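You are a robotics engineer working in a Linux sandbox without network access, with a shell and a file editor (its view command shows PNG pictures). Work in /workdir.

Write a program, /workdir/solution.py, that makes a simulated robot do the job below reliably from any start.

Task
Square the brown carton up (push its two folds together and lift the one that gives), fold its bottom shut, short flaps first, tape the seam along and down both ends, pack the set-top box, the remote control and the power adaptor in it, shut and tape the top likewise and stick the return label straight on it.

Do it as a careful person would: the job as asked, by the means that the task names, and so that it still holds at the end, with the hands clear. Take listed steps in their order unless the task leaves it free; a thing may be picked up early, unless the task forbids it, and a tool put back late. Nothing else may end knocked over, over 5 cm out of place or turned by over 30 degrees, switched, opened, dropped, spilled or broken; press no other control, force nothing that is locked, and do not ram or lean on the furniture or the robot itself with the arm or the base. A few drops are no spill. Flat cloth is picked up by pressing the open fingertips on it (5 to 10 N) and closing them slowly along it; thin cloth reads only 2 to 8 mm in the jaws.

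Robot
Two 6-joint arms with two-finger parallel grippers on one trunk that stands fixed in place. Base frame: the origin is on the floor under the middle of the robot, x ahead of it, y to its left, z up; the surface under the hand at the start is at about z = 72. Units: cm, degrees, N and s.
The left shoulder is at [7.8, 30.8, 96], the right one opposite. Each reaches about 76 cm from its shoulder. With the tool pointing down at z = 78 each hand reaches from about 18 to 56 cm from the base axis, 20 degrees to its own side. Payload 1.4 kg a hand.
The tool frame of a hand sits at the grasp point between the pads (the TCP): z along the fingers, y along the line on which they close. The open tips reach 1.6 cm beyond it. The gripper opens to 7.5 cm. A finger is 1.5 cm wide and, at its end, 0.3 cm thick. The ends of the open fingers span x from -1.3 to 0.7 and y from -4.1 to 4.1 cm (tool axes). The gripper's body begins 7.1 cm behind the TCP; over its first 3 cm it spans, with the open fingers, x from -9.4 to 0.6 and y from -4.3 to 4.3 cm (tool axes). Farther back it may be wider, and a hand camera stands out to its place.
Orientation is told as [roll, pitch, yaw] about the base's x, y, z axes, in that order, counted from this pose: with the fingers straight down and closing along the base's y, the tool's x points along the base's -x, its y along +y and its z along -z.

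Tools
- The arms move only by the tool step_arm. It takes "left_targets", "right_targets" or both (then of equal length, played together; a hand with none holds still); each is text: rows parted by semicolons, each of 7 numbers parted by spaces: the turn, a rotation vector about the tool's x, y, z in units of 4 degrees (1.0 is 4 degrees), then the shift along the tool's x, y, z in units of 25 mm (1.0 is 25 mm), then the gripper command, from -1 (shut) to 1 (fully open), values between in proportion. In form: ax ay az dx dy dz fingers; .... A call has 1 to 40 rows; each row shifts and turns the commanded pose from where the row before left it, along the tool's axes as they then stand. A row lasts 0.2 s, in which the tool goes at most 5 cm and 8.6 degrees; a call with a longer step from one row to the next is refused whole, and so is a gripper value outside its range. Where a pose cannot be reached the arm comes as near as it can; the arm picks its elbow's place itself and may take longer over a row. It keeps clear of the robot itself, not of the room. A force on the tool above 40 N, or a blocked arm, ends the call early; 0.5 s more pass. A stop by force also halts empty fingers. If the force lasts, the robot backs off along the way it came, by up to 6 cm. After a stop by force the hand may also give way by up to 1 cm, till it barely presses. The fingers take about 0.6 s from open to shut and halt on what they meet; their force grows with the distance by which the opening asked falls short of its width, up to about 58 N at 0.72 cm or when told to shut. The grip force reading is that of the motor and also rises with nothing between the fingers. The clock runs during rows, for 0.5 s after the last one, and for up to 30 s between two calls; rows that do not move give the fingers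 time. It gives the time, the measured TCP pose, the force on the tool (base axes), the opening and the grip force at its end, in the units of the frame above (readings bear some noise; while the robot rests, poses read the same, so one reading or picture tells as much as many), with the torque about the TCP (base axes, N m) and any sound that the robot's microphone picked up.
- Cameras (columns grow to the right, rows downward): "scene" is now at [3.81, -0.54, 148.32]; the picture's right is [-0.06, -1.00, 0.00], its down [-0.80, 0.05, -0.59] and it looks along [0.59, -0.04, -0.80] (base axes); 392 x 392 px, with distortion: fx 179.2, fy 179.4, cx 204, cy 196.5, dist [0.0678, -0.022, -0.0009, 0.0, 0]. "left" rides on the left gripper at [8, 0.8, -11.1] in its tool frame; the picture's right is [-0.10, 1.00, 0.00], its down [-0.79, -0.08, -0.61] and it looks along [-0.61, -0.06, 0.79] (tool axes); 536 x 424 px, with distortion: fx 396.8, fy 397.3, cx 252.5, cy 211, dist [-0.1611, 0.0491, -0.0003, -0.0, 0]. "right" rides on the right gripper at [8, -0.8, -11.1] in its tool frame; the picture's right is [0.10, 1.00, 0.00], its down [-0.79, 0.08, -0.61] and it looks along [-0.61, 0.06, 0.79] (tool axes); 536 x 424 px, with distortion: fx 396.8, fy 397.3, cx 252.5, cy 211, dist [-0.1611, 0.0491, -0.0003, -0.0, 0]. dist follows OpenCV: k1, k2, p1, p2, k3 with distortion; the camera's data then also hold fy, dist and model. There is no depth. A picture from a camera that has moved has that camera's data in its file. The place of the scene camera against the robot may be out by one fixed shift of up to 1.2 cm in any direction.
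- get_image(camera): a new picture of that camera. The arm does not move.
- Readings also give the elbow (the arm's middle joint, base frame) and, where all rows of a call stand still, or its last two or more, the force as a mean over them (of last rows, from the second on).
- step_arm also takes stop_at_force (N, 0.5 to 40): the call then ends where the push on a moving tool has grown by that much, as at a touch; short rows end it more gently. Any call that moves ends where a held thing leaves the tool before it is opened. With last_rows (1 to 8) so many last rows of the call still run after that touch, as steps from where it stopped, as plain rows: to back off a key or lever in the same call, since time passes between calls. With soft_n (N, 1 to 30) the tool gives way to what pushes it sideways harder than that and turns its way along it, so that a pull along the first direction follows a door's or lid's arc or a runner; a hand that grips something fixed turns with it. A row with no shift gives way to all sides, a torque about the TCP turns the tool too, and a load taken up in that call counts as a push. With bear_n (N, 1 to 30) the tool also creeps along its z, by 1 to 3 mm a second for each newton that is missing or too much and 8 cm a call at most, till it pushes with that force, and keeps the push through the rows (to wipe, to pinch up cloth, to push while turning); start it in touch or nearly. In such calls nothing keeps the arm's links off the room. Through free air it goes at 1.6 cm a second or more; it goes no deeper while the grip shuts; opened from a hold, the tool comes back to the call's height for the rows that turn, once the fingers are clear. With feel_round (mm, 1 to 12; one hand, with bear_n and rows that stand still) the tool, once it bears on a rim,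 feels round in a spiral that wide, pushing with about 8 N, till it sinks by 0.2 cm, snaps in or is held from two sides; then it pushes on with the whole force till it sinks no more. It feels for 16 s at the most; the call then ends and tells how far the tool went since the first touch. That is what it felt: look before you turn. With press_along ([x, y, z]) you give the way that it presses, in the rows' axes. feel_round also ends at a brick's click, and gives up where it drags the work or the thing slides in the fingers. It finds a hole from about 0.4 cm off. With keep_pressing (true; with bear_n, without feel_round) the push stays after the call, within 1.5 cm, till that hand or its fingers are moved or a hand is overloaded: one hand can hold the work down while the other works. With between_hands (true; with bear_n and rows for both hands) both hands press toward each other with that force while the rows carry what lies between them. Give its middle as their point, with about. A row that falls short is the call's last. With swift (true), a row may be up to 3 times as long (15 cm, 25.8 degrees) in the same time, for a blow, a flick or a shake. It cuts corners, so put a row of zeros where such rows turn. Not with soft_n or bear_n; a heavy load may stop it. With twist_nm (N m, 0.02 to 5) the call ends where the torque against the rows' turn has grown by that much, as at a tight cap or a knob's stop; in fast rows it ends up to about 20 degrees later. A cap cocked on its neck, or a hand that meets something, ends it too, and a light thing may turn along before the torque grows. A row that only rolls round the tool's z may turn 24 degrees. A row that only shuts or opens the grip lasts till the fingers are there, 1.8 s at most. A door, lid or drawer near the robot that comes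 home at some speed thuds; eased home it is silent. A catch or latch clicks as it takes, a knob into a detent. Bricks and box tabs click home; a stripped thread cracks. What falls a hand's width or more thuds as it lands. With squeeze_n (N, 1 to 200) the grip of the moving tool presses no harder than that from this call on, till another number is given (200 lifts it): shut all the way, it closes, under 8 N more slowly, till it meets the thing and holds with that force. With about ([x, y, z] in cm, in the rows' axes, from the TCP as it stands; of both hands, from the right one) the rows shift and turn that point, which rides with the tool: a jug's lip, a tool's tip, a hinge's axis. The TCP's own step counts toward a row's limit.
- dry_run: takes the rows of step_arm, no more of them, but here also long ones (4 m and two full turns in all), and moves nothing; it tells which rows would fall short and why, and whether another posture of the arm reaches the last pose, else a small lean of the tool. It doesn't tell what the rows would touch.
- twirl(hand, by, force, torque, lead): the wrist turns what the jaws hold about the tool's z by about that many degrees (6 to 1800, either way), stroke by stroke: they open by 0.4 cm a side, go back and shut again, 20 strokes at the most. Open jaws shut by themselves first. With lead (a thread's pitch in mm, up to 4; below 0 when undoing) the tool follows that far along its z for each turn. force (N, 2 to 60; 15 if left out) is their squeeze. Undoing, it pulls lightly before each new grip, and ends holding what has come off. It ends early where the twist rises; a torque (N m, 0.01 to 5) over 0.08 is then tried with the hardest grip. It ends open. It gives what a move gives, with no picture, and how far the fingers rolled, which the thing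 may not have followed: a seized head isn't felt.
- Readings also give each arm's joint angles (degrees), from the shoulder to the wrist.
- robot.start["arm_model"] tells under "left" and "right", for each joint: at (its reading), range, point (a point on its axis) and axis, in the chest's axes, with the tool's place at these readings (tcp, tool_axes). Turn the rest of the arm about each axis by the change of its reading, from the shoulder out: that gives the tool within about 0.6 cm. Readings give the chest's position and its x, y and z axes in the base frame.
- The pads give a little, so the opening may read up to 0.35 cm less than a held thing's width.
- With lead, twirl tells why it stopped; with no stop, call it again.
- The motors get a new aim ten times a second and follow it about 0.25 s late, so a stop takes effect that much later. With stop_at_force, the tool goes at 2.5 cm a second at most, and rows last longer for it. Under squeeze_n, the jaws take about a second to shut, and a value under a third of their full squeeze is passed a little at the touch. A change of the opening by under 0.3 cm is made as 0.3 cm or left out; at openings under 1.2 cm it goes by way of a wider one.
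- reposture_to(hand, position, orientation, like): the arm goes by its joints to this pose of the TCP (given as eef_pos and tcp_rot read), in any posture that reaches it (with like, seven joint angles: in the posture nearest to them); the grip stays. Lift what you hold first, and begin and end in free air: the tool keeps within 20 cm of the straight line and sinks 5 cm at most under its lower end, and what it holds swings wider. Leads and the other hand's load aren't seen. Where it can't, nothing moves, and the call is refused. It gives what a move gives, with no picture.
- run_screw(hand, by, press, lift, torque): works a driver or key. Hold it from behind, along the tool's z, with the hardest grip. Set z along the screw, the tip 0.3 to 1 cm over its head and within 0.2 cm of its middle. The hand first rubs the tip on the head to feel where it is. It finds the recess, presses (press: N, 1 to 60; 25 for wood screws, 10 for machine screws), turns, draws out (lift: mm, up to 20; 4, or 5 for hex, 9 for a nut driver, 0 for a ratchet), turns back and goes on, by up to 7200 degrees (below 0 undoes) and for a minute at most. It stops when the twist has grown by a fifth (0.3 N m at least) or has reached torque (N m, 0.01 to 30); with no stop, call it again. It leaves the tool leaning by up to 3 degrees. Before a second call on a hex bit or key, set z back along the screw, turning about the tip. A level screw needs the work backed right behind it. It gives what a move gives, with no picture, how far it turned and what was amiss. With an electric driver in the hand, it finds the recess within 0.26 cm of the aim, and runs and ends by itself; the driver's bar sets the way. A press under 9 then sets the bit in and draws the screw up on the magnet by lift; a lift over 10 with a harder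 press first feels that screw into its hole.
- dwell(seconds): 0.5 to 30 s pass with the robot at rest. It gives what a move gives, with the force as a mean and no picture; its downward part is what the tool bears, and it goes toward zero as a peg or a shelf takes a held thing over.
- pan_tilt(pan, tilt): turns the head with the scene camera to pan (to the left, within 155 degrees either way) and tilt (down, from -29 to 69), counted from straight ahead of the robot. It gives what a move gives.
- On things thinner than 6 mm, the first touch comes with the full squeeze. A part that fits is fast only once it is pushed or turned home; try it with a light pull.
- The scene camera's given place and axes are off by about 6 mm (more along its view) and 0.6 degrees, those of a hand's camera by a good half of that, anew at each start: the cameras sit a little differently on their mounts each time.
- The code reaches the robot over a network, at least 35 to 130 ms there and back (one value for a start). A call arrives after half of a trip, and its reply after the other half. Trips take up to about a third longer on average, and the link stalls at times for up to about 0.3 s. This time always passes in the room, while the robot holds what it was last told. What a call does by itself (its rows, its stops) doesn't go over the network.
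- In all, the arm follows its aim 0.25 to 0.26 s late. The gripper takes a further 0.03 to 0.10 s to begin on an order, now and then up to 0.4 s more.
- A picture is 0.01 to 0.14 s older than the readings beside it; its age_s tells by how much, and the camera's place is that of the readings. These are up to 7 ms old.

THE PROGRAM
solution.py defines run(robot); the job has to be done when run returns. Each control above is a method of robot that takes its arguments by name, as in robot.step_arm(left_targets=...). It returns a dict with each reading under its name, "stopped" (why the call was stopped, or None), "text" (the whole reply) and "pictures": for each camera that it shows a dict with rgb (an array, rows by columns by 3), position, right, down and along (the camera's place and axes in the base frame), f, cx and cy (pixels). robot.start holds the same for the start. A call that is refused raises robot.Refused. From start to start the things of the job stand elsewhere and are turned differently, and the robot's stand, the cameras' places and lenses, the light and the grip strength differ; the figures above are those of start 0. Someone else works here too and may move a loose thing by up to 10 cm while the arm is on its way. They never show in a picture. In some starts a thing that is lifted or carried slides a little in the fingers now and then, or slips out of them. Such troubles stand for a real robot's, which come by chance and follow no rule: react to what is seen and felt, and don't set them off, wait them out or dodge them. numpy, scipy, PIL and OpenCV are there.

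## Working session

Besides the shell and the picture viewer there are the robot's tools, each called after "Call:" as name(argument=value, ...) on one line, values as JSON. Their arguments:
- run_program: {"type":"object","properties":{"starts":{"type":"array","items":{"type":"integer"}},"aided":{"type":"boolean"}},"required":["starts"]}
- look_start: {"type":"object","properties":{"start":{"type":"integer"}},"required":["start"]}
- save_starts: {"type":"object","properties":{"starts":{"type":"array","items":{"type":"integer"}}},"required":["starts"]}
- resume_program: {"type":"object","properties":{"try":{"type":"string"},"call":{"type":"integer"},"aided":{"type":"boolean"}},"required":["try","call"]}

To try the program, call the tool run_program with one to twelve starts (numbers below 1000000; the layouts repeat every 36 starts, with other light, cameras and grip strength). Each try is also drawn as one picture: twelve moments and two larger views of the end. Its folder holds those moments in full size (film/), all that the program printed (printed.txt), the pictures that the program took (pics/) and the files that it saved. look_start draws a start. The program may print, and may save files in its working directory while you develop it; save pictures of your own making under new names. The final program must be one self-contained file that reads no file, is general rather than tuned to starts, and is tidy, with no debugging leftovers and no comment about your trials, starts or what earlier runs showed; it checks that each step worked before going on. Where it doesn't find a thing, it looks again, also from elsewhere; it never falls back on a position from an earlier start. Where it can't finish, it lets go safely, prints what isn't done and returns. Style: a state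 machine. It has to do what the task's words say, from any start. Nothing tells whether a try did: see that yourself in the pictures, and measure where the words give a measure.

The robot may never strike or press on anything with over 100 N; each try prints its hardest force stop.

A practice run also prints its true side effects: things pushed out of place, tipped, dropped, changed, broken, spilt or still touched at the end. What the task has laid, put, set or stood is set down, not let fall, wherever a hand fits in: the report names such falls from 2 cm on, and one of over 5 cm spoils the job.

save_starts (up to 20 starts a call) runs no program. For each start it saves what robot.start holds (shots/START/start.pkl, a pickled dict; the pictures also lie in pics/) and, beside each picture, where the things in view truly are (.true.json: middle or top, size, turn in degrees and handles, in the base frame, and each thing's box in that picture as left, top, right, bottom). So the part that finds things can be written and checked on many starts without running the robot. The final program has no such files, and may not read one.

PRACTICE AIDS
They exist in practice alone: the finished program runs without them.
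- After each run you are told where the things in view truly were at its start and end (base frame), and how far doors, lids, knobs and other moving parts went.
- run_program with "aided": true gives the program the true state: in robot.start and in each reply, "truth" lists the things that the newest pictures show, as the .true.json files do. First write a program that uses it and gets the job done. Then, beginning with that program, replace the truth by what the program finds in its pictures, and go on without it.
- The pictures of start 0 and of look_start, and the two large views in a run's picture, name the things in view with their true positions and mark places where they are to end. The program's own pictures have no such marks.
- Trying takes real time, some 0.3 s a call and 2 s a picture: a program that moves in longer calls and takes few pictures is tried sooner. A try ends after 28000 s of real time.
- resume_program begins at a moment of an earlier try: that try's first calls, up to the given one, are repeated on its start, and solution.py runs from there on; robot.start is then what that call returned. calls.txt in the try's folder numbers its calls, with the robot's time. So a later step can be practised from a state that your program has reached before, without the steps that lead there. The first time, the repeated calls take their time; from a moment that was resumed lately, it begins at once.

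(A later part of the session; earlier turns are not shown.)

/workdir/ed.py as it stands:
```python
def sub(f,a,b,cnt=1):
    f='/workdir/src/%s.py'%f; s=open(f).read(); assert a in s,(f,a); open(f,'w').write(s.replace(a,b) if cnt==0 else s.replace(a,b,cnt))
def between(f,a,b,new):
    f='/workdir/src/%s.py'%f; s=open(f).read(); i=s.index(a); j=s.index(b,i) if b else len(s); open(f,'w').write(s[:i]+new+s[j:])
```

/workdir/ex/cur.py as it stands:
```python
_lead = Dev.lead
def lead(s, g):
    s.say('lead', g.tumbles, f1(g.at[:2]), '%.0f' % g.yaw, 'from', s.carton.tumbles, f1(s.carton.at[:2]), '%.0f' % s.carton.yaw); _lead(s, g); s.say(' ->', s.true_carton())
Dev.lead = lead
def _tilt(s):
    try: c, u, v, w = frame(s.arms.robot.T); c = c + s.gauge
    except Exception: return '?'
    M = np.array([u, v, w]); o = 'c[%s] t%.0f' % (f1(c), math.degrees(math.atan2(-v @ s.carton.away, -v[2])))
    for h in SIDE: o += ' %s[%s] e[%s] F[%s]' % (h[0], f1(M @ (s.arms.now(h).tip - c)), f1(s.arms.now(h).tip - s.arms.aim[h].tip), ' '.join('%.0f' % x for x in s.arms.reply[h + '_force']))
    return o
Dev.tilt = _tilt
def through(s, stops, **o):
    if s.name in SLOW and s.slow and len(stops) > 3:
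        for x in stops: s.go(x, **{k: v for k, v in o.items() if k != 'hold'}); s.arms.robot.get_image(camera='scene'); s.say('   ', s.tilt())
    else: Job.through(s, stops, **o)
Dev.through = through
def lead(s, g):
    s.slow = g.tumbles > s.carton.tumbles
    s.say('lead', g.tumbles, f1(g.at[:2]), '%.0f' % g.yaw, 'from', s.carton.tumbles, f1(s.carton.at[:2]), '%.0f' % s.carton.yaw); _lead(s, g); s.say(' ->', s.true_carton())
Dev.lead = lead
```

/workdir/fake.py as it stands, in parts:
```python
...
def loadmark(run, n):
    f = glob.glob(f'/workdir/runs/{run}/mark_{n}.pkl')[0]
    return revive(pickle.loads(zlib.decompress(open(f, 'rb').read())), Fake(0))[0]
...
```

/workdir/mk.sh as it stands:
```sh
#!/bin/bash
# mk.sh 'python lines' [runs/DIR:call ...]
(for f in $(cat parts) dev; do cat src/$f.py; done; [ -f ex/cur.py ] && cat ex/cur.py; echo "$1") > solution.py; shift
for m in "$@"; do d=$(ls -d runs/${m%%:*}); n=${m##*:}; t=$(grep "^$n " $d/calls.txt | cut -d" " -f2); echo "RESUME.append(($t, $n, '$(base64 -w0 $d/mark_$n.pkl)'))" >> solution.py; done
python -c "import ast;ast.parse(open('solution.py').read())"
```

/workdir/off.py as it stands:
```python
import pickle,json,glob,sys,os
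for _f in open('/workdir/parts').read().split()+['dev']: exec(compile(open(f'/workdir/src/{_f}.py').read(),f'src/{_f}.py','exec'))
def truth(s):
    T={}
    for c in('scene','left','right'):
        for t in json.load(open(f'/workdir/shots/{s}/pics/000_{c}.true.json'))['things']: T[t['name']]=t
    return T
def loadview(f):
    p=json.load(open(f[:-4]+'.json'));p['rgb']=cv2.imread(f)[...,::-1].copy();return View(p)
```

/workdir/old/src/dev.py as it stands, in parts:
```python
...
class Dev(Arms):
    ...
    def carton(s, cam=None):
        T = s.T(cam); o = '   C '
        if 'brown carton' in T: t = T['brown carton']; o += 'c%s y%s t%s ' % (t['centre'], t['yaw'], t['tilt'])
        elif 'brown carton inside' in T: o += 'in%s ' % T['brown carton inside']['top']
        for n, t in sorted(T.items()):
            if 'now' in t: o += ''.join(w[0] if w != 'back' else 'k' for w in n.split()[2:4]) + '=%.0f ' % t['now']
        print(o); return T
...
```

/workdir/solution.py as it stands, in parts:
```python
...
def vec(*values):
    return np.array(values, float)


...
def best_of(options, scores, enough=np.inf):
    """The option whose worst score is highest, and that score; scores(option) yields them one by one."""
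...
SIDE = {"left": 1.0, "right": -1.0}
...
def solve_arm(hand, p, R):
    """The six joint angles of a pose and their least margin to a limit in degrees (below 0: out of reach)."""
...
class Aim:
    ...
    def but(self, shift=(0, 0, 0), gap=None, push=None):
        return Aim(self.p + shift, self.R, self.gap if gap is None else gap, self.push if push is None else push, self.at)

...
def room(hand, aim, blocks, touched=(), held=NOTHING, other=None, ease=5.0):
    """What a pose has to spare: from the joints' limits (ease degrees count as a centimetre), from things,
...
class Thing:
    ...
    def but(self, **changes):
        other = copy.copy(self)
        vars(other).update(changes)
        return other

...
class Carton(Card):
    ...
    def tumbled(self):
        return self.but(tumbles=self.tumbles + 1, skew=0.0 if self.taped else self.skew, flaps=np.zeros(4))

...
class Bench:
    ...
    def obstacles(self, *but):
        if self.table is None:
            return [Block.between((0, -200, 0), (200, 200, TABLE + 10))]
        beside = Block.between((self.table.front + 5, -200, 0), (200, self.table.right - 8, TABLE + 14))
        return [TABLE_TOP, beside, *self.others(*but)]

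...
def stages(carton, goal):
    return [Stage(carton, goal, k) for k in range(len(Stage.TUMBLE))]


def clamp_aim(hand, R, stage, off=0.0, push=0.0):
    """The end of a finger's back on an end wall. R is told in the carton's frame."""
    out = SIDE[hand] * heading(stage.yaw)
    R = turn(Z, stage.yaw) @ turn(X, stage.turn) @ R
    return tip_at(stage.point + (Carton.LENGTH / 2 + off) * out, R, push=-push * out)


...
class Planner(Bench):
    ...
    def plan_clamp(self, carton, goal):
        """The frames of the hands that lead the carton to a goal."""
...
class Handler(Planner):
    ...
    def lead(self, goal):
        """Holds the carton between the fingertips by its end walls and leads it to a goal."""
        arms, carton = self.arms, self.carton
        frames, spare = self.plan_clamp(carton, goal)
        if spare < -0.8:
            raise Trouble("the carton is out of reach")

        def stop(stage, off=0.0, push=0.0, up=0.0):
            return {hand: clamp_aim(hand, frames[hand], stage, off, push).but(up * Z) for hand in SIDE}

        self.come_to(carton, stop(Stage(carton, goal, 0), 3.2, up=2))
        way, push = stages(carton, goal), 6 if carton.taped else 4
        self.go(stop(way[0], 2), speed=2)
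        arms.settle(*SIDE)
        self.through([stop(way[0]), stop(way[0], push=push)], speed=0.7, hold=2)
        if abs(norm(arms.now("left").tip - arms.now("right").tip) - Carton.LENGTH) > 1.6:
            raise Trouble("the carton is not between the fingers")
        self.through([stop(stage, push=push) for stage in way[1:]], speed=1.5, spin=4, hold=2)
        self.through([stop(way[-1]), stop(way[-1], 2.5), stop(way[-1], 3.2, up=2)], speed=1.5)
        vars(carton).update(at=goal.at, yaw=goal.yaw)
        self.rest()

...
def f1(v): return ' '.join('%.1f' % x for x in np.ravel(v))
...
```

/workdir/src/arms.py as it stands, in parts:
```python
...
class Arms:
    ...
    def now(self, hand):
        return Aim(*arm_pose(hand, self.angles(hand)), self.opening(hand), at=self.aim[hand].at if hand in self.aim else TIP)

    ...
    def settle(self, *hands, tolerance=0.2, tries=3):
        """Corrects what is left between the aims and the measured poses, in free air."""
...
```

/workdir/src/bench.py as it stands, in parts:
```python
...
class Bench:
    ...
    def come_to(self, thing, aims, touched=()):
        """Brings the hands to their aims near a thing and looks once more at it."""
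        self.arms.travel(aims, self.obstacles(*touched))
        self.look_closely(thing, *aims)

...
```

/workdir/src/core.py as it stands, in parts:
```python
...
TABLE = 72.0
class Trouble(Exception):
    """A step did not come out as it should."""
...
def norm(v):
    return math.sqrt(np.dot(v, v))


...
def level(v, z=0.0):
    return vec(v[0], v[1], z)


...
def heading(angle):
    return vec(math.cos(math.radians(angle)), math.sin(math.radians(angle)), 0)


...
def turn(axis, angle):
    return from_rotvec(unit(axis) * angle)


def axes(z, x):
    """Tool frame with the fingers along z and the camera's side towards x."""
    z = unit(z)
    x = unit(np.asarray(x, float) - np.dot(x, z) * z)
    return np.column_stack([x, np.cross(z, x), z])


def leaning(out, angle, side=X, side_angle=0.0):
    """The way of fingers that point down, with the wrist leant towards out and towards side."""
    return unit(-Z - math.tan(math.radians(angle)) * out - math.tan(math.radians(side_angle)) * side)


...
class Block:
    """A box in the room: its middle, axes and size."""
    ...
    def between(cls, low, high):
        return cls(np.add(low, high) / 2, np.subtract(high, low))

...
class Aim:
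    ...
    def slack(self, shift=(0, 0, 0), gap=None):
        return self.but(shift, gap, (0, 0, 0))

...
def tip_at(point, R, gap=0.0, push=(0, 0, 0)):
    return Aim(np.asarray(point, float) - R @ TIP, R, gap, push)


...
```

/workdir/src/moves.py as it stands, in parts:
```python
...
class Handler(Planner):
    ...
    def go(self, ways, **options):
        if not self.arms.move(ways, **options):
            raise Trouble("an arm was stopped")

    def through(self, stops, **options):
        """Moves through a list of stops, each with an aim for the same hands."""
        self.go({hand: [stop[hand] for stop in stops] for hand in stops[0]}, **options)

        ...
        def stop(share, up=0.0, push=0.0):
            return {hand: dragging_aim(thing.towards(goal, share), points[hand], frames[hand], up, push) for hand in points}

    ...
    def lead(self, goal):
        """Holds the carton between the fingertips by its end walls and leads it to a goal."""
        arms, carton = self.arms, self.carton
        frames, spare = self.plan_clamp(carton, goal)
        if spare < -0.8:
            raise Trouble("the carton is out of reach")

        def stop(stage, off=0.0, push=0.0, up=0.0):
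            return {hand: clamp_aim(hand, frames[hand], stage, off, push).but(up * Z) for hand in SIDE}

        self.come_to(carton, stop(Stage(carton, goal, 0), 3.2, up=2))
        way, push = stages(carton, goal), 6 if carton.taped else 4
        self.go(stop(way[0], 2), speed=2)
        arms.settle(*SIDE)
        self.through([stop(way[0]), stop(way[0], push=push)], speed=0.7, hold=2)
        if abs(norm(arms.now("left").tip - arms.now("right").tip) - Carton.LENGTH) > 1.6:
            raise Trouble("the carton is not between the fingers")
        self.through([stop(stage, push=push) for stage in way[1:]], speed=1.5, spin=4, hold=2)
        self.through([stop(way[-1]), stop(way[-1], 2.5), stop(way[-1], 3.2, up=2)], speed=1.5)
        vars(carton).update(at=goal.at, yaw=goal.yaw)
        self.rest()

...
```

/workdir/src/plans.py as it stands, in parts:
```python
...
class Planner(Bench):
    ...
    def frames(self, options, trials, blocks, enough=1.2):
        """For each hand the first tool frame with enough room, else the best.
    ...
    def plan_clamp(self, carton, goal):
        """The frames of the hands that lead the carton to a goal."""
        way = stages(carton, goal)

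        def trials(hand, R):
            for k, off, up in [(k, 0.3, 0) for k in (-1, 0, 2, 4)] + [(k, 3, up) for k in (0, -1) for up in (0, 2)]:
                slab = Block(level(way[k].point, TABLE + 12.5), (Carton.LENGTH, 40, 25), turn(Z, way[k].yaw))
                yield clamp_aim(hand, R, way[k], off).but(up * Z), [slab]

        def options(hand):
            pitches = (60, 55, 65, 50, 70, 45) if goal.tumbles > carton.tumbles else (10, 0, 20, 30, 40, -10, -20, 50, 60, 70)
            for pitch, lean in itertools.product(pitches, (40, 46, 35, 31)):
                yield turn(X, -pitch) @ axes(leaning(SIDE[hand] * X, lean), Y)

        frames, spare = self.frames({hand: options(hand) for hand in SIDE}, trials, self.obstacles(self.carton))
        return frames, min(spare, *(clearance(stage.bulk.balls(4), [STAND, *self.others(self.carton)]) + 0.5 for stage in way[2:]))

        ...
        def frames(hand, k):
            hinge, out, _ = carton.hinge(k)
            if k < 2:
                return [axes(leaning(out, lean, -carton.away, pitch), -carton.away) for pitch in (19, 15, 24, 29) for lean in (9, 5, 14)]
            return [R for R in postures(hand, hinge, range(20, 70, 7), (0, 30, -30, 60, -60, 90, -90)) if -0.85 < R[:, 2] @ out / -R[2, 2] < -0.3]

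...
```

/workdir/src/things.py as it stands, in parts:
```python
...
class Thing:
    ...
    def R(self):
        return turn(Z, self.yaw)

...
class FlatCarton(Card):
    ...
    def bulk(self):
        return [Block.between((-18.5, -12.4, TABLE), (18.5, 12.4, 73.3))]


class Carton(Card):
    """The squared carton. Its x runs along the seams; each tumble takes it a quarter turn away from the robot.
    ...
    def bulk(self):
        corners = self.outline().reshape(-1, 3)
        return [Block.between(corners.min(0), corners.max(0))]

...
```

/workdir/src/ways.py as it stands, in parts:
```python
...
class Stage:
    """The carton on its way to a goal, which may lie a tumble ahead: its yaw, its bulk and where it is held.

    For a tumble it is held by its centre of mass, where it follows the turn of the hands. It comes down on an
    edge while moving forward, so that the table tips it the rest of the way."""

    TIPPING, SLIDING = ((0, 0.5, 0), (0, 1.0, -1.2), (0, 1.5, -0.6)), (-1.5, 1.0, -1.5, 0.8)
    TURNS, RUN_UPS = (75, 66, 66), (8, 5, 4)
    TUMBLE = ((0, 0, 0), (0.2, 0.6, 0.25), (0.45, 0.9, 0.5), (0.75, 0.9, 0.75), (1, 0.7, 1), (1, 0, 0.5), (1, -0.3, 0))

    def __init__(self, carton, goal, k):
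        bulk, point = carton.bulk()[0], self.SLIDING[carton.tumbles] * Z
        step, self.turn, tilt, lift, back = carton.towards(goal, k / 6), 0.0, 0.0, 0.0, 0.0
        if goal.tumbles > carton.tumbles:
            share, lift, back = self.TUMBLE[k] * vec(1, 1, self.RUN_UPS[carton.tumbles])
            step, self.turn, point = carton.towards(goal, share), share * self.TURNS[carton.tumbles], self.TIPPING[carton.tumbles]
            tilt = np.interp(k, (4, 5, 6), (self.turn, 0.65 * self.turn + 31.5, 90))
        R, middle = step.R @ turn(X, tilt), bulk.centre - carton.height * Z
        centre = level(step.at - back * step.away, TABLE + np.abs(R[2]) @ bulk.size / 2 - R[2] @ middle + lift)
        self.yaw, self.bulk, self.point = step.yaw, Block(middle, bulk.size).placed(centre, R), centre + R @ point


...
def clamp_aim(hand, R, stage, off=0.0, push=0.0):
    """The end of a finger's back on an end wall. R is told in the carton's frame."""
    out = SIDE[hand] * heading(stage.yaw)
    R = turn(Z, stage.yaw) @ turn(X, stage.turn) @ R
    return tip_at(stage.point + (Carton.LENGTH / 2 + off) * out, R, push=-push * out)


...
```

Call:
resume_program(try="122_start2", call=97, aided=true)

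```text
start 2: the program ran to its end; ended at 199 s after 24 calls; force stops 0; side effects: none; picture: runs/123_start2/film.png
truly, at the start (base frame, cm): set-top box middle [27.1, 12.0, 73.4], turned 79.0 degrees; brown carton inside top [35.9, -13.5, 79.8], turned -89.0 degrees; remote control middle [44.3, 14.0, 73.0], turned -1.0 degrees; power adaptor middle [38.8, 6.1, 73.5], turned -13.0 degrees; return label middle [58.0, 9.2, 79.5], turned -99.0 degrees; brown carton front bottom flap middle [31.4, -13.6, 72.2], turned to 0.0 degrees (shut 90.0, open 0.0); brown carton left bottom flap middle [31.8, -10.1, 72.8], turned to 0.0 degrees (shut 90.0, open 0.0); brown carton back bottom flap middle [31.7, -28.6, 73.1], turned to 0.0 degrees (shut 90.0, open 0.0); brown carton left wall middle [40.0, -9.9, 72.8], turned to 2.0 degrees (shut 90.0, open 0.0); brown carton back wall middle [40.3, -28.4, 73.1], turned to 178.0 degrees (shut 90.0, open 0.0); brown carton left top flap middle [48.3, -9.8, 72.8], turned to 0.0 degrees (shut 90.0, open 0.0); brown carton front top flap middle [48.7, -13.3, 72.2], turned to 0.0 degrees (shut 90.0, open 0.0); brown carton back top flap middle [48.9, -28.3, 73.1], turned to 0.0 degrees (shut 90.0, open 0.0); blue tape gun middle [44.7, -49.7, 74.9], turned 7.0 degrees
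truly, at the end (base frame, cm): brown carton middle [39.5, -9.6, 72.2], turned -83.0 degrees; power adaptor middle [38.8, 6.1, 73.5], turned -13.0 degrees; return label middle [58.0, 9.2, 79.5], turned -99.0 degrees; blue tape gun middle [49.4, -59.0, 74.9], turned 0.0 degrees; brown carton back bottom flap middle [31.6, -16.3, 86.4], turned to 0.0 degrees (shut 90.0, open 0.0); brown carton back wall middle [40.2, -15.2, 86.4], turned to 112.3 degrees (shut 90.0, open 0.0)
truly, parts that move: brown carton front bottom flap turns from 90 (shut) to 0 (open) degrees: 0 at the start, 0 to 0.6 on the way, 0.6 at the end; brown carton left bottom flap turns from 90 (shut) to 0 (open) degrees: 0 at the start, 0 to 0 on the way, -0 at the end; brown carton back bottom flap turns from 90 (shut) to 0 (open) degrees: 0 at the start, 0 to 0 on the way, 0 at the end; brown carton left wall turns from 90 (shut) to 0 (open) degrees: 2 at the start, 2 to 135 on the way, 67.7 at the end; brown carton back wall turns from 90 (shut) to 0 (open) degrees: 178 at the start, 45 to 178 on the way, 112.3 at the end; brown carton left top flap turns from 90 (shut) to 0 (open) degrees: 0 at the start, 0 to 0 on the way, -0 at the end; brown carton front top flap turns from 90 (shut) to 0 (open) degrees: 0 at the start, 0 to 1 on the way, 1 at the end; brown carton back top flap turns from 90 (shut) to 0 (open) degrees: 0 at the start, 0 to 0 on the way, 0 at the end
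lead 1 43.0 -15.0 95 from 0 39.6 -16.4 88
    c[37.9 -16.3 83.2] t-77 l[-11.4 0.1 0.2] e[-0.3 -0.0 -0.4] F[-1 4 -4] r[11.2 -0.4 -0.0] e[0.3 0.0 -0.1] F[0 -3 -4]
    c[36.5 -16.2 85.0] t-67 l[-11.0 0.0 2.8] e[-0.2 -0.4 -0.1] F[-2 4 -2] r[11.2 -0.5 0.1] e[0.4 -0.1 -0.4] F[-3 -2 -1]
    c[36.8 -13.3 79.8] t-90 l[-7.3 -1.1 9.3] e[0.2 -1.5 1.0] F[-6 2 -0] r[12.3 -0.8 8.1] e[-0.1 1.5 -0.1] F[-5 1 0]
    c[36.8 -13.3 79.8] t-90 l[-7.6 -2.4 8.2] e[0.3 -1.3 0.7] F[-5 2 -0] r[12.3 -1.2 7.6] e[0.1 1.4 0.1] F[-6 1 -0]
    c[37.8 -12.4 79.8] t-90 l[-6.7 1.0 7.6] e[0.2 -1.6 1.3] F[-8 3 2] r[12.6 0.5 6.2] e[-0.3 1.8 -0.1] F[-5 0 1]
    c[38.6 -12.6 79.7] t-89 l[-6.3 3.8 7.5] e[-0.2 -2.0 2.5] F[-11 2 4] r[12.6 3.7 4.7] e[-0.1 1.7 -0.3] F[-8 1 -0]
 -> T0 @43,-15,95 e[4.4 -1.6 0.6 -1.9] w68/95 f-,0,-,0
97 tumble: T0 @43,-15,95 e[4.4 -1.6 0.6 -1.9] w68/95 f-,0,-,0
Not done: shut and tape its bottom
```

```bash
cd /workdir && sed -i 's/6 if carton.taped else 4/7/' solution.py && grep -n "way, push = " solution.py && python - <<'E'
from fake import *
j=loadmark('122_start2',97); c=j.carton
g=c.tumbled().but(at=vec(43,-15,0),yaw=95)
fr,sp=j.plan_clamp(c,g); print(sp)
for h in SIDE: print(h, fr[h].round(2))
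way=stages(c,g)
for s in way: print(f1(s.point), s.turn, [f1(solve_arm(h,clamp_aim(h,fr[h],s).p,clamp_aim(h,fr[h],s).R)[0]) for h in SIDE])
E
```

```text
1817:        way, push = stages(carton, goal), 7
0.7022018151878001
left [[ 0.    0.77 -0.64]
 [ 0.64 -0.49 -0.59]
 [-0.77 -0.41 -0.49]]
right [[ 0.    0.82  0.57]
 [ 0.34  0.54 -0.77]
 [-0.94  0.2  -0.28]]
39.1 -16.5 79.9 0.0 ['42.2 33.4 132.7 -46.5 83.9 24.9', '-21.8 35.7 164.0 -81.6 36.6 -11.4']
37.8 -16.2 83.6 15.0 ['40.4 23.5 126.1 -19.7 77.9 32.6', '-20.0 5.9 155.7 -24.7 40.0 -17.5']
36.7 -16.0 86.6 33.75 ['37.2 22.3 113.5 6.5 68.3 40.1', '-17.0 2.8 135.9 18.3 45.8 -20.7']
35.9 -15.8 88.0 56.25 ['33.3 29.8 98.9 28.7 55.6 46.0', '-13.3 16.0 112.3 50.1 52.7 -20.4']
34.9 -15.7 87.2 75.0 ['31.0 39.1 90.6 40.8 44.7 49.2', '-10.8 30.9 95.8 68.8 57.8 -18.7']
38.9 -15.4 86.1 75.0 ['28.1 48.0 77.5 48.0 44.3 45.0', '-9.3 39.7 84.0 70.8 57.4 -16.9']
43.0 -15.0 84.6 75.0 ['25.5 58.8 60.6 56.8 44.1 41.3', '-8.0 49.7 69.6 74.4 57.1 -15.5']
```

Call:
resume_program(try="122_start2", call=97, aided=true)

```text
start 2: the program ran to its end; ended at 199 s after 23 calls; force stops 0; side effects: none; picture: runs/124_start2/film.png
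truly, at the start (base frame, cm): set-top box middle [27.1, 12.0, 73.4], turned 79.0 degrees; brown carton inside top [35.9, -13.5, 79.8], turned -89.0 degrees; remote control middle [44.3, 14.0, 73.0], turned -1.0 degrees; power adaptor middle [38.8, 6.1, 73.5], turned -13.0 degrees; return label middle [58.0, 9.2, 79.5], turned -99.0 degrees; brown carton front bottom flap middle [31.4, -13.6, 72.2], turned to 0.0 degrees (shut 90.0, open 0.0); brown carton left bottom flap middle [31.8, -10.1, 72.8], turned to 0.0 degrees (shut 90.0, open 0.0); brown carton back bottom flap middle [31.7, -28.6, 73.1], turned to 0.0 degrees (shut 90.0, open 0.0); brown carton left wall middle [40.0, -9.9, 72.8], turned to 2.0 degrees (shut 90.0, open 0.0); brown carton back wall middle [40.3, -28.4, 73.1], turned to 178.0 degrees (shut 90.0, open 0.0); brown carton left top flap middle [48.3, -9.8, 72.8], turned to 0.0 degrees (shut 90.0, open 0.0); brown carton front top flap middle [48.7, -13.3, 72.2], turned to 0.0 degrees (shut 90.0, open 0.0); brown carton back top flap middle [48.9, -28.3, 73.1], turned to 0.0 degrees (shut 90.0, open 0.0); blue tape gun middle [44.7, -49.7, 74.9], turned 7.0 degrees
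truly, at the end (base frame, cm): brown carton middle [35.8, -14.7, 84.4], turned -81.0 degrees; power adaptor middle [38.8, 6.1, 73.5], turned -13.0 degrees; return label middle [58.0, 9.2, 79.5], turned -99.0 degrees; blue tape gun middle [49.4, -59.0, 74.9], turned 0.0 degrees; brown carton front top flap middle [35.9, -14.7, 75.8], turned to 0.8 degrees (shut 90.0, open 0.0); brown carton back bottom flap middle [51.2, -13.8, 93.0], turned to 0.0 degrees (shut 90.0, open 0.0)
truly, parts that move: brown carton front bottom flap turns from 90 (shut) to 0 (open) degrees: 0 at the start, 0 to 0.1 on the way, 0.1 at the end; brown carton left bottom flap turns from 90 (shut) to 0 (open) degrees: 0 at the start, 0 to 0 on the way, -0 at the end; brown carton back bottom flap turns from 90 (shut) to 0 (open) degrees: 0 at the start, 0 to 0 on the way, 0 at the end; brown carton left wall turns from 90 (shut) to 0 (open) degrees: 2 at the start, 2 to 92.6 on the way, 83.7 at the end; brown carton back wall turns from 90 (shut) to 0 (open) degrees: 178 at the start, 87.4 to 178 on the way, 96.3 at the end; brown carton left top flap turns from 90 (shut) to 0 (open) degrees: 0 at the start, 0 to 0 on the way, -0 at the end; brown carton front top flap turns from 90 (shut) to 0 (open) degrees: 0 at the start, 0 to 0.8 on the way, 0.8 at the end; brown carton back top flap turns from 90 (shut) to 0 (open) degrees: 0 at the start, 0 to 1.1 on the way, 1.1 at the end
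lead 1 43.0 -15.0 95 from 0 39.5 -16.4 89
    c[37.6 -16.3 83.0] t-77 l[-11.3 0.3 0.7] e[-0.4 -0.1 -0.3] F[-2 6 -4] r[11.1 -0.5 0.1] e[0.0 0.1 0.2] F[1 -7 -3]
    c[36.4 -16.1 86.1] t-58 l[-11.3 0.3 0.9] e[-0.4 -0.1 -0.2] F[-1 6 -2] r[11.0 -0.5 0.1] e[0.1 0.1 -0.1] F[-4 -4 -1]
    c[35.7 -16.1 87.5] t-35 l[-11.3 0.2 1.0] e[-0.3 -0.3 0.1] F[-6 8 -1] r[11.0 -0.6 0.1] e[0.4 0.1 -0.2] F[-5 -6 -1]
    c[34.9 -16.1 86.8] t-22 l[-11.4 0.1 1.1] e[-0.1 -0.2 0.3] F[-9 9 0] r[10.9 -0.7 0.1] e[0.8 0.1 -0.1] F[-4 -5 0]
    c[38.5 -15.8 85.6] t-6 l[-11.3 -0.2 1.3] e[-0.2 -0.3 0.4] F[-10 9 -1] r[11.0 -0.7 0.1] e[0.5 0.0 -0.3] F[-6 -5 -2]
    c[42.2 -15.2 84.6] t0 l[-11.2 -0.3 1.4] e[-0.3 -0.2 0.3] F[-12 10 1] r[11.1 -0.5 0.1] e[0.0 0.1 0.3] F[-7 -6 2]
 -> T0 @43,-15,95 e[0.7 0.2 -4.6 -4.2] w84/95 f-,0,0,0
97 tumble: T0 @43,-15,95 e[0.7 0.2 -4.6 -4.2] w84/95 f-,0,0,0
Not done: shut and tape its bottom
```

```bash
cd /workdir && rm ex/cur.py && cat > /tmp/e.py <<'E'
from ed import *
sub('plans','''                slab = Block(level(way[k].point, TABLE + 12.5), (Carton.LENGTH, 40, 25), turn(Z, way[k].yaw))''',
'''                slab = Block(level(way[k].point, TABLE + height / 2), (Carton.LENGTH, 40, height), turn(Z, way[k].yaw))''')
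sub('plans','''        way = stages(carton, goal)

        def trials''','''        way, tipping = stages(carton, goal), goal.tumbles > carton.tumbles
        height = 25 if tipping else carton.bulk()[0].size[2]

        def trials''')
sub('plans','''            pitches = (60, 55, 65, 50, 70, 45) if goal.tumbles > carton.tumbles else (10, 0, 20, 30, 40, -10, -20, 50, 60, 70)
            for pitch, lean in itertools.product(pitches, (40, 46, 35, 31)):
                yield turn(X, -pitch) @ axes(leaning(SIDE[hand] * X, lean), Y)
''','''            pitches = (60, 55, 65, 50, 70, 45) if tipping else (10, 0, 20, 30, 40, -10, -20, 50, 60, 70)
            for pitch, lean in itertools.product(pitches, (40, 46, 35, 31)):
                yield turn(X, -pitch) @ axes(leaning(SIDE[hand] * X, lean), Y)
            for lean, pitch in itertools.product((24, 17, 10), (0, 15, 30) * (not tipping)):
                yield turn(X, -pitch) @ axes(leaning(SIDE[hand] * X, lean), Y)
                yield turn(X, -pitch) @ axes(leaning(SIDE[hand] * X, lean), SIDE[hand] * X)
''')
E
python - < /tmp/e.py; ./mk.sh ""; sed -n 1,125p src/core.py | grep -n "def axes" -A8; grep -n "def leaning" -A6 src/core.py; grep -n "def tip_at" -A6 src/core.py; grep -n "def best_of" -A22 src/core.py
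cat > /tmp/t.py <<'E'
from fake import *
j=loadmark('122_start1',276); c0=j.carton; print(c0.tumbles,c0.at,c0.yaw,c0.flaps)
j.items=[]
for T in (1,3):
  for x,y in ((45,-15),(45,-21),(49,-15),(49,-23),(41,-23)):
    o=[]
    for yaw in (125,130,135,140,145,150,160):
        c=c0.but(tumbles=T,at=vec(x,y,0),yaw=yaw); j.carton=c
        fr,sp=j.plan_clamp(c,c.but(at=vec(45,-17,0),yaw=95)); R=fr['right']
        o.append('%.1f(%.0f%s)'%(sp,math.degrees(math.asin(abs(R[0,2]))),'x' if abs(R[0,0])>.5 else 'y'))
    print(T,x,y,*o)
E
python - < /tmp/t.py
```

```text
66:def axes(z, x):
67-    """Tool frame with the fingers along z and the camera's side towards x."""
68-    z = unit(z)
69-    x = unit(np.asarray(x, float) - np.dot(x, z) * z)
70-    return np.column_stack([x, np.cross(z, x), z])
71-
72-
73-def leaning(out, angle, side=X, side_angle=0.0):
74-    """The way of fingers that point down, with the wrist leant towards out and towards side."""
73:def leaning(out, angle, side=X, side_angle=0.0):
74-    """The way of fingers that point down, with the wrist leant towards out and towards side."""
75-    return unit(-Z - math.tan(math.radians(angle)) * out - math.tan(math.radians(side_angle)) * side)
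76-
77-
78-def best_of(options, scores, enough=np.inf):
79-    """The option whose worst score is highest, and that score; scores(option) yields them one by one."""
233:def tip_at(point, R, gap=0.0, push=(0, 0, 0)):
234-    return Aim(np.asarray(point, float) - R @ TIP, R, gap, push)
235-
236-
237-def margin(hand, aim):
238-    return solve_arm(hand, aim.p, aim.R)[1]
78:def best_of(options, scores, enough=np.inf):
79-    """The option whose worst score is highest, and that score; scores(option) yields them one by one."""
80-    best, top = None, -np.inf
81-    for option in options:
82-        worst = np.inf
83-        for score in scores(option):
84-            worst = min(worst, score)
85-            if worst <= top:
86-                break
87-        if worst > top:
88-            best, top = option, worst
89-            if top >= enough:
90-                break
91-    return best, top
92-
93-
94-class Block:
95-    """A box in the room: its middle, axes and size."""
96-
97-    CORNERS = np.array(list(itertools.product((-0.5, 0.5), repeat=3)))
98-    FACES = [(0, 1, 3, 2), (4, 5, 7, 6), (0, 1, 5, 4), (2, 3, 7, 6), (0, 2, 6, 4), (1, 3, 7, 5)]
99-
100-    def __init__(self, centre, size, R=np.eye(3)):
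1 [ 45.38 -15.26   0.  ] 140.24874841625413 [90. 90. 90. 90.]
1 45 -15 1.9(35y) 1.6(31y) 1.4(31y) -0.0(17y) -1.1(10y) -1.1(10y) -6.1(10y)
1 45 -21 1.6(31y) 0.5(31y) -0.0(17y) -1.1(10y) -1.1(10y) -4.0(10y) -6.6(10y)
1 49 -15 1.3(35y) 1.2(35y) 0.5(31y) -3.8(10y) -5.6(10y) -7.4(10y) -10.7(10y)
1 49 -23 0.5(31y) -1.1(10y) -3.6(10y) -5.3(10y) -7.0(10y) -8.6(10y) -11.4(10x)
1 41 -23 1.6(31y) 0.8(31y) -0.0(17y) -0.0(17y) -0.0(17y) -1.1(10y) -2.7(10y)
3 45 -15 1.6(35y) 1.6(35y) 1.6(31y) 0.5(31y) -0.3(17y) -1.1(10y) -3.9(10y)
3 45 -21 1.3(35y) 1.1(31y) 0.5(31y) -0.3(17y) -0.3(17y) -1.1(10y) -4.4(10y)
3 49 -15 1.6(31y) 1.6(31y) 0.5(31y) -1.1(10y) -3.5(10y) -5.3(10y) -8.7(10y)
3 49 -23 0.0(31y) -0.3(17y) -1.1(10y) -1.1(10y) -4.8(10y) -6.5(10y) -9.4(10y)
3 41 -23 1.3(31y) 1.1(31y) 0.7(24y) 0.7(24y) -0.0(17y) -1.9(17y) -2.8(10y)
```

```bash
cd /workdir && cat > /tmp/t.py <<'E'
from fake import *
import solution as S
j=loadmark('122_start1',276); c0=j.carton
j.items=[]
def best(c,hand='right'):
    j.carton=c; goal=c.but(at=vec(45,-17,0),yaw=c.yaw-25); way=stages(c,goal); height=c.bulk()[0].size[2]; blocks=j.obstacles(c)
    def sc(o):
        lean,pitch,roll,up=o
        R=turn(X,-pitch)@axes(leaning(SIDE[hand]*X,lean),Y)@turn(Z,roll)
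        for k,off,u in [(k,.3,0) for k in (0,-1,2,4)]+[(0,3,0),(0,3,2)]:
            slab=Block(level(way[k].point,TABLE+height/2),(22.6,40,height),turn(Z,way[k].yaw))
            yield room(hand,clamp_aim(hand,R,way[k],off+.7*abs(R[0,0])).but((u+up)*Z),blocks,[slab])
    return best_of(itertools.product((31,24,17,10,3),(0,15,30,45,-15,-30),(0,45,-45,90,-90),(0,2)),sc,1.2)
for T in (1,3):
  for x,y in ((45,-15),(45,-21),(49,-15),(49,-23)):
    print(T,x,y,*['%d:%s %.1f'%(yaw,*best(c0.but(tumbles=T,at=vec(x,y,0),yaw=yaw))) for yaw in (135,142,150)])
E
python - < /tmp/t.py
```

```text
1 45 -15 135:(24, 45, -45, 2) 1.9 142:(17, 30, -45, 2) 1.5 150:(3, 15, -45, 2) 0.9
1 45 -21 135:(17, 30, -45, 2) 1.5 142:(10, 45, 90, 0) 1.3 150:(3, 15, -45, 2) 1.1
1 49 -15 135:(24, 45, -45, 2) 1.9 142:(17, 45, -45, 2) 1.3 150:(10, 45, -45, 2) 0.4
1 49 -23 135:(17, 45, -45, 2) 1.3 142:(3, 45, 90, 2) 0.4 150:(3, 30, -45, 2) 0.2
3 45 -15 135:(31, 45, 0, 0) 1.6 142:(24, 30, -45, 2) 1.4 150:(17, 30, -45, 2) 1.4
3 45 -21 135:(24, 30, -45, 2) 1.3 142:(17, 30, -45, 2) 1.2 150:(10, 15, -45, 2) 0.8
3 49 -15 135:(24, 45, -45, 2) 1.6 142:(10, 45, 90, 0) 1.3 150:(17, 45, -45, 2) 0.4
3 49 -23 135:(10, 45, 90, 0) 1.3 142:(3, 15, -45, 2) 0.4 150:(3, 30, -45, 2) -0.5
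```

```bash
cd /workdir && cat > /tmp/e.py <<'E'
from ed import *
between('plans','''            pitches = (60, 55, 65, 50, 70, 45) if tipping''','''        frames, spare = self.frames({hand: options(hand) for hand in SIDE}''','''            pitches = (60, 55, 65, 50, 70, 45) if tipping else (10, 0, 20, 30, 40, -10, -20, 50, 60, 70)
            steep = [(pitch, lean, 45) for lean in (24, 17, 10, 3) for pitch in (30, 45, 15) if not tipping]
            for pitch, lean, roll in [*itertools.product(pitches, (40, 46, 35, 31), [0]), *steep]:
                yield turn(X, -pitch) @ axes(leaning(SIDE[hand] * X, lean), Y) @ turn(Z, SIDE[hand] * roll)

''')
sub('ways','''    out = SIDE[hand] * heading(stage.yaw)
    R = turn(Z, stage.yaw) @ turn(X, stage.turn) @ R
    return tip_at(stage.point + (Carton.LENGTH / 2 + off) * out, R, push=-push * out)''','''    out = SIDE[hand] * heading(stage.yaw)
    point = stage.point + (Carton.LENGTH / 2 + 0.6 * abs(R[0, 0]) + off) * out
    return tip_at(point, turn(Z, stage.yaw) @ turn(X, stage.turn) @ R, push=-push * out)''')
sub('ways','(-1.5, 1.0, -1.5, 0.8)','(-1.5, 2.2, -1.5, 2.2)')
between('moves','''        self.come_to(carton, stop(Stage(carton, goal, 0), 3.2, up=2))''','''        self.through([stop(way[-1]), stop(way[-1], 2.5)''','''        def check_span():
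            if abs(norm(arms.now("left").tip - arms.now("right").tip) - Carton.LENGTH) > 1.8:
                self.go({hand: arms.now(hand).but(3 * SIDE[hand] * carton.along, push=0 * Z) for hand in SIDE}, speed=1.5)
                raise Trouble("the carton is not between the fingers")

        way, push = stages(carton, goal), 7 if carton.taped or goal.tumbles > carton.tumbles else 4
        self.come_to(carton, stop(way[0], 3.2, up=2))
        self.go(stop(way[0], 2), speed=2)
        arms.settle(*SIDE)
        self.through([stop(way[0]), stop(way[0], push=push)], speed=0.7, hold=2)
        for part in (way[1:4], way[4:]):
            check_span()
            self.through([stop(stage, push=push) for stage in part], speed=1.5, spin=4, hold=2 * (part[-1] is way[-1]))
''')
E
python - < /tmp/e.py; sed -n '/def lead/,/self.rest()/p' src/moves.py; sed -n '/^class Aim/,/^def tip_at/p' src/core.py
cat > /tmp/t.py <<'E'
from fake import *
j=loadmark('122_start1',276); c0=j.carton; print(c0.tumbles,c0.at,c0.yaw,c0.flaps)
j.items=[]
for T in (1,3):
  for x,y in ((45,-15),(45,-21),(49,-15),(49,-23),(41,-23)):
    o=[]
    for yaw in (125,130,135,140,145,150,160):
        c=c0.but(tumbles=T,at=vec(x,y,0),yaw=yaw); j.carton=c
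        fr,sp=j.plan_clamp(c,c.but(at=vec(45,-17,0),yaw=95)); R=fr['right']
        o.append('%.1f(%.0f%s)'%(sp,math.degrees(math.asin(abs(R[0,2]))),'x' if abs(R[0,0])>.5 else 'y'))
    print(T,x,y,*o)
E
./mk.sh ""; python - < /tmp/t.py
```

```text
    def lead(self, goal):
        """Holds the carton between the fingertips by its end walls and leads it to a goal."""
        arms, carton = self.arms, self.carton
        frames, spare = self.plan_clamp(carton, goal)
        if spare < -0.8:
            raise Trouble("the carton is out of reach")

        def stop(stage, off=0.0, push=0.0, up=0.0):
            return {hand: clamp_aim(hand, frames[hand], stage, off, push).but(up * Z) for hand in SIDE}

        def check_span():
            if abs(norm(arms.now("left").tip - arms.now("right").tip) - Carton.LENGTH) > 1.8:
                self.go({hand: arms.now(hand).but(3 * SIDE[hand] * carton.along, push=0 * Z) for hand in SIDE}, speed=1.5)
                raise Trouble("the carton is not between the fingers")

        way, push = stages(carton, goal), 7 if carton.taped or goal.tumbles > carton.tumbles else 4
        self.come_to(carton, stop(way[0], 3.2, up=2))
        self.go(stop(way[0], 2), speed=2)
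        arms.settle(*SIDE)
        self.through([stop(way[0]), stop(way[0], push=push)], speed=0.7, hold=2)
        for part in (way[1:4], way[4:]):
            check_span()
            self.through([stop(stage, push=push) for stage in part], speed=1.5, spin=4, hold=2 * (part[-1] is way[-1]))
        self.through([stop(way[-1]), stop(way[-1], 2.5), stop(way[-1], 3.2, up=2)], speed=1.5)
        vars(carton).update(at=goal.at, yaw=goal.yaw)
        self.rest()
class Aim:
    """A pose for the TCP, the opening of the jaws, and the push to give at a point of the tool."""

    def __init__(self, p, R, gap=None, push=(0, 0, 0), at=TIP):
        self.p, self.R, self.gap = np.asarray(p, float), R, gap
        self.push, self.at = np.asarray(push, float), np.asarray(at, float)

    @property
    def tip(self):
        return self.p + self.R @ TIP

    @property
    def point(self):
        return self.p + self.R @ self.at

    def but(self, shift=(0, 0, 0), gap=None, push=None):
        return Aim(self.p + shift, self.R, self.gap if gap is None else gap, self.push if push is None else push, self.at)

    def slack(self, shift=(0, 0, 0), gap=None):
        return self.but(shift, gap, (0, 0, 0))

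    def towards(self, other, share):
        R = self.R @ from_rotvec(share * rotvec(self.R.T @ other.R))
        p = (1 - share) * (self.p + self.R @ other.at) + share * other.point - R @ other.at
        return Aim(p, R, other.gap, (1 - share) * self.push + share * other.push, other.at)


def tip_at(point, R, gap=0.0, push=(0, 0, 0)):
1 [ 45.38 -15.26   0.  ] 140.24874841625413 [90. 90. 90. 90.]
1 45 -15 1.4(35y) 1.7(31y) 1.5(31y) 0.9(17x) 0.9(17x) 0.2(10x) -0.6(10x)
1 45 -21 1.7(31y) 1.1(31y) 0.9(17x) 0.9(17x) 0.2(10x) 0.2(10x) -0.8(3x)
1 49 -15 1.7(31y) 1.5(31y) 0.8(17x) 0.2(10x) 0.1(10x) -0.6(10x) -0.9(3x)
1 49 -23 0.9(17x) 0.8(17x) 0.2(10x) 0.2(10x) -0.6(10x) -0.8(3x) -4.1(3x)
1 41 -23 1.7(31y) 1.3(24x) 0.9(17x) 0.8(17x) 0.2(10x) 0.2(10x) -4.1(3x)
3 45 -15 1.4(35y) 1.4(35y) 1.7(31y) 1.5(31y) 0.9(17x) 0.9(17x) 0.2(10x)
3 45 -21 1.9(31y) 1.6(31y) 1.3(24x) 0.9(17x) 0.7(17x) 0.2(10x) -0.8(3x)
3 49 -15 1.8(31y) 1.7(31y) 0.9(17x) 0.9(17x) 0.2(10x) 0.2(10x) -0.6(10x)
3 49 -23 1.3(24x) 0.9(17x) 0.9(17x) 0.2(10x) 0.2(10x) -0.8(3x) -3.7(3x)
3 41 -23 1.4(31y) 1.3(31y) 1.0(17x) 1.0(17x) 0.4(17x) 0.1(17x) -1.2(10x)
```

```bash
cd /workdir && cat > /tmp/e.py <<'E'
from ed import *
sub('moves','''        way, push = stages(carton, goal), 7 if carton.taped or goal.tumbles > carton.tumbles else 4
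        self.come_to(carton, stop(way[0], 3.2, up=2))
''','''        self.come_to(carton, stop(Stage(carton, goal, 0), 3.2, up=2))
        way, push = stages(carton, goal), 7 if carton.taped or goal.tumbles > carton.tumbles else 4
''')
sub('moves','''arms.now(hand).but(3 * SIDE[hand] * carton.along, push=0 * Z)''','''arms.now(hand).slack(3 * SIDE[hand] * carton.along, 0)''')
E
python - < /tmp/e.py; ./mk.sh "MOST_TROUBLES=4"
```

```text
(no output)
```

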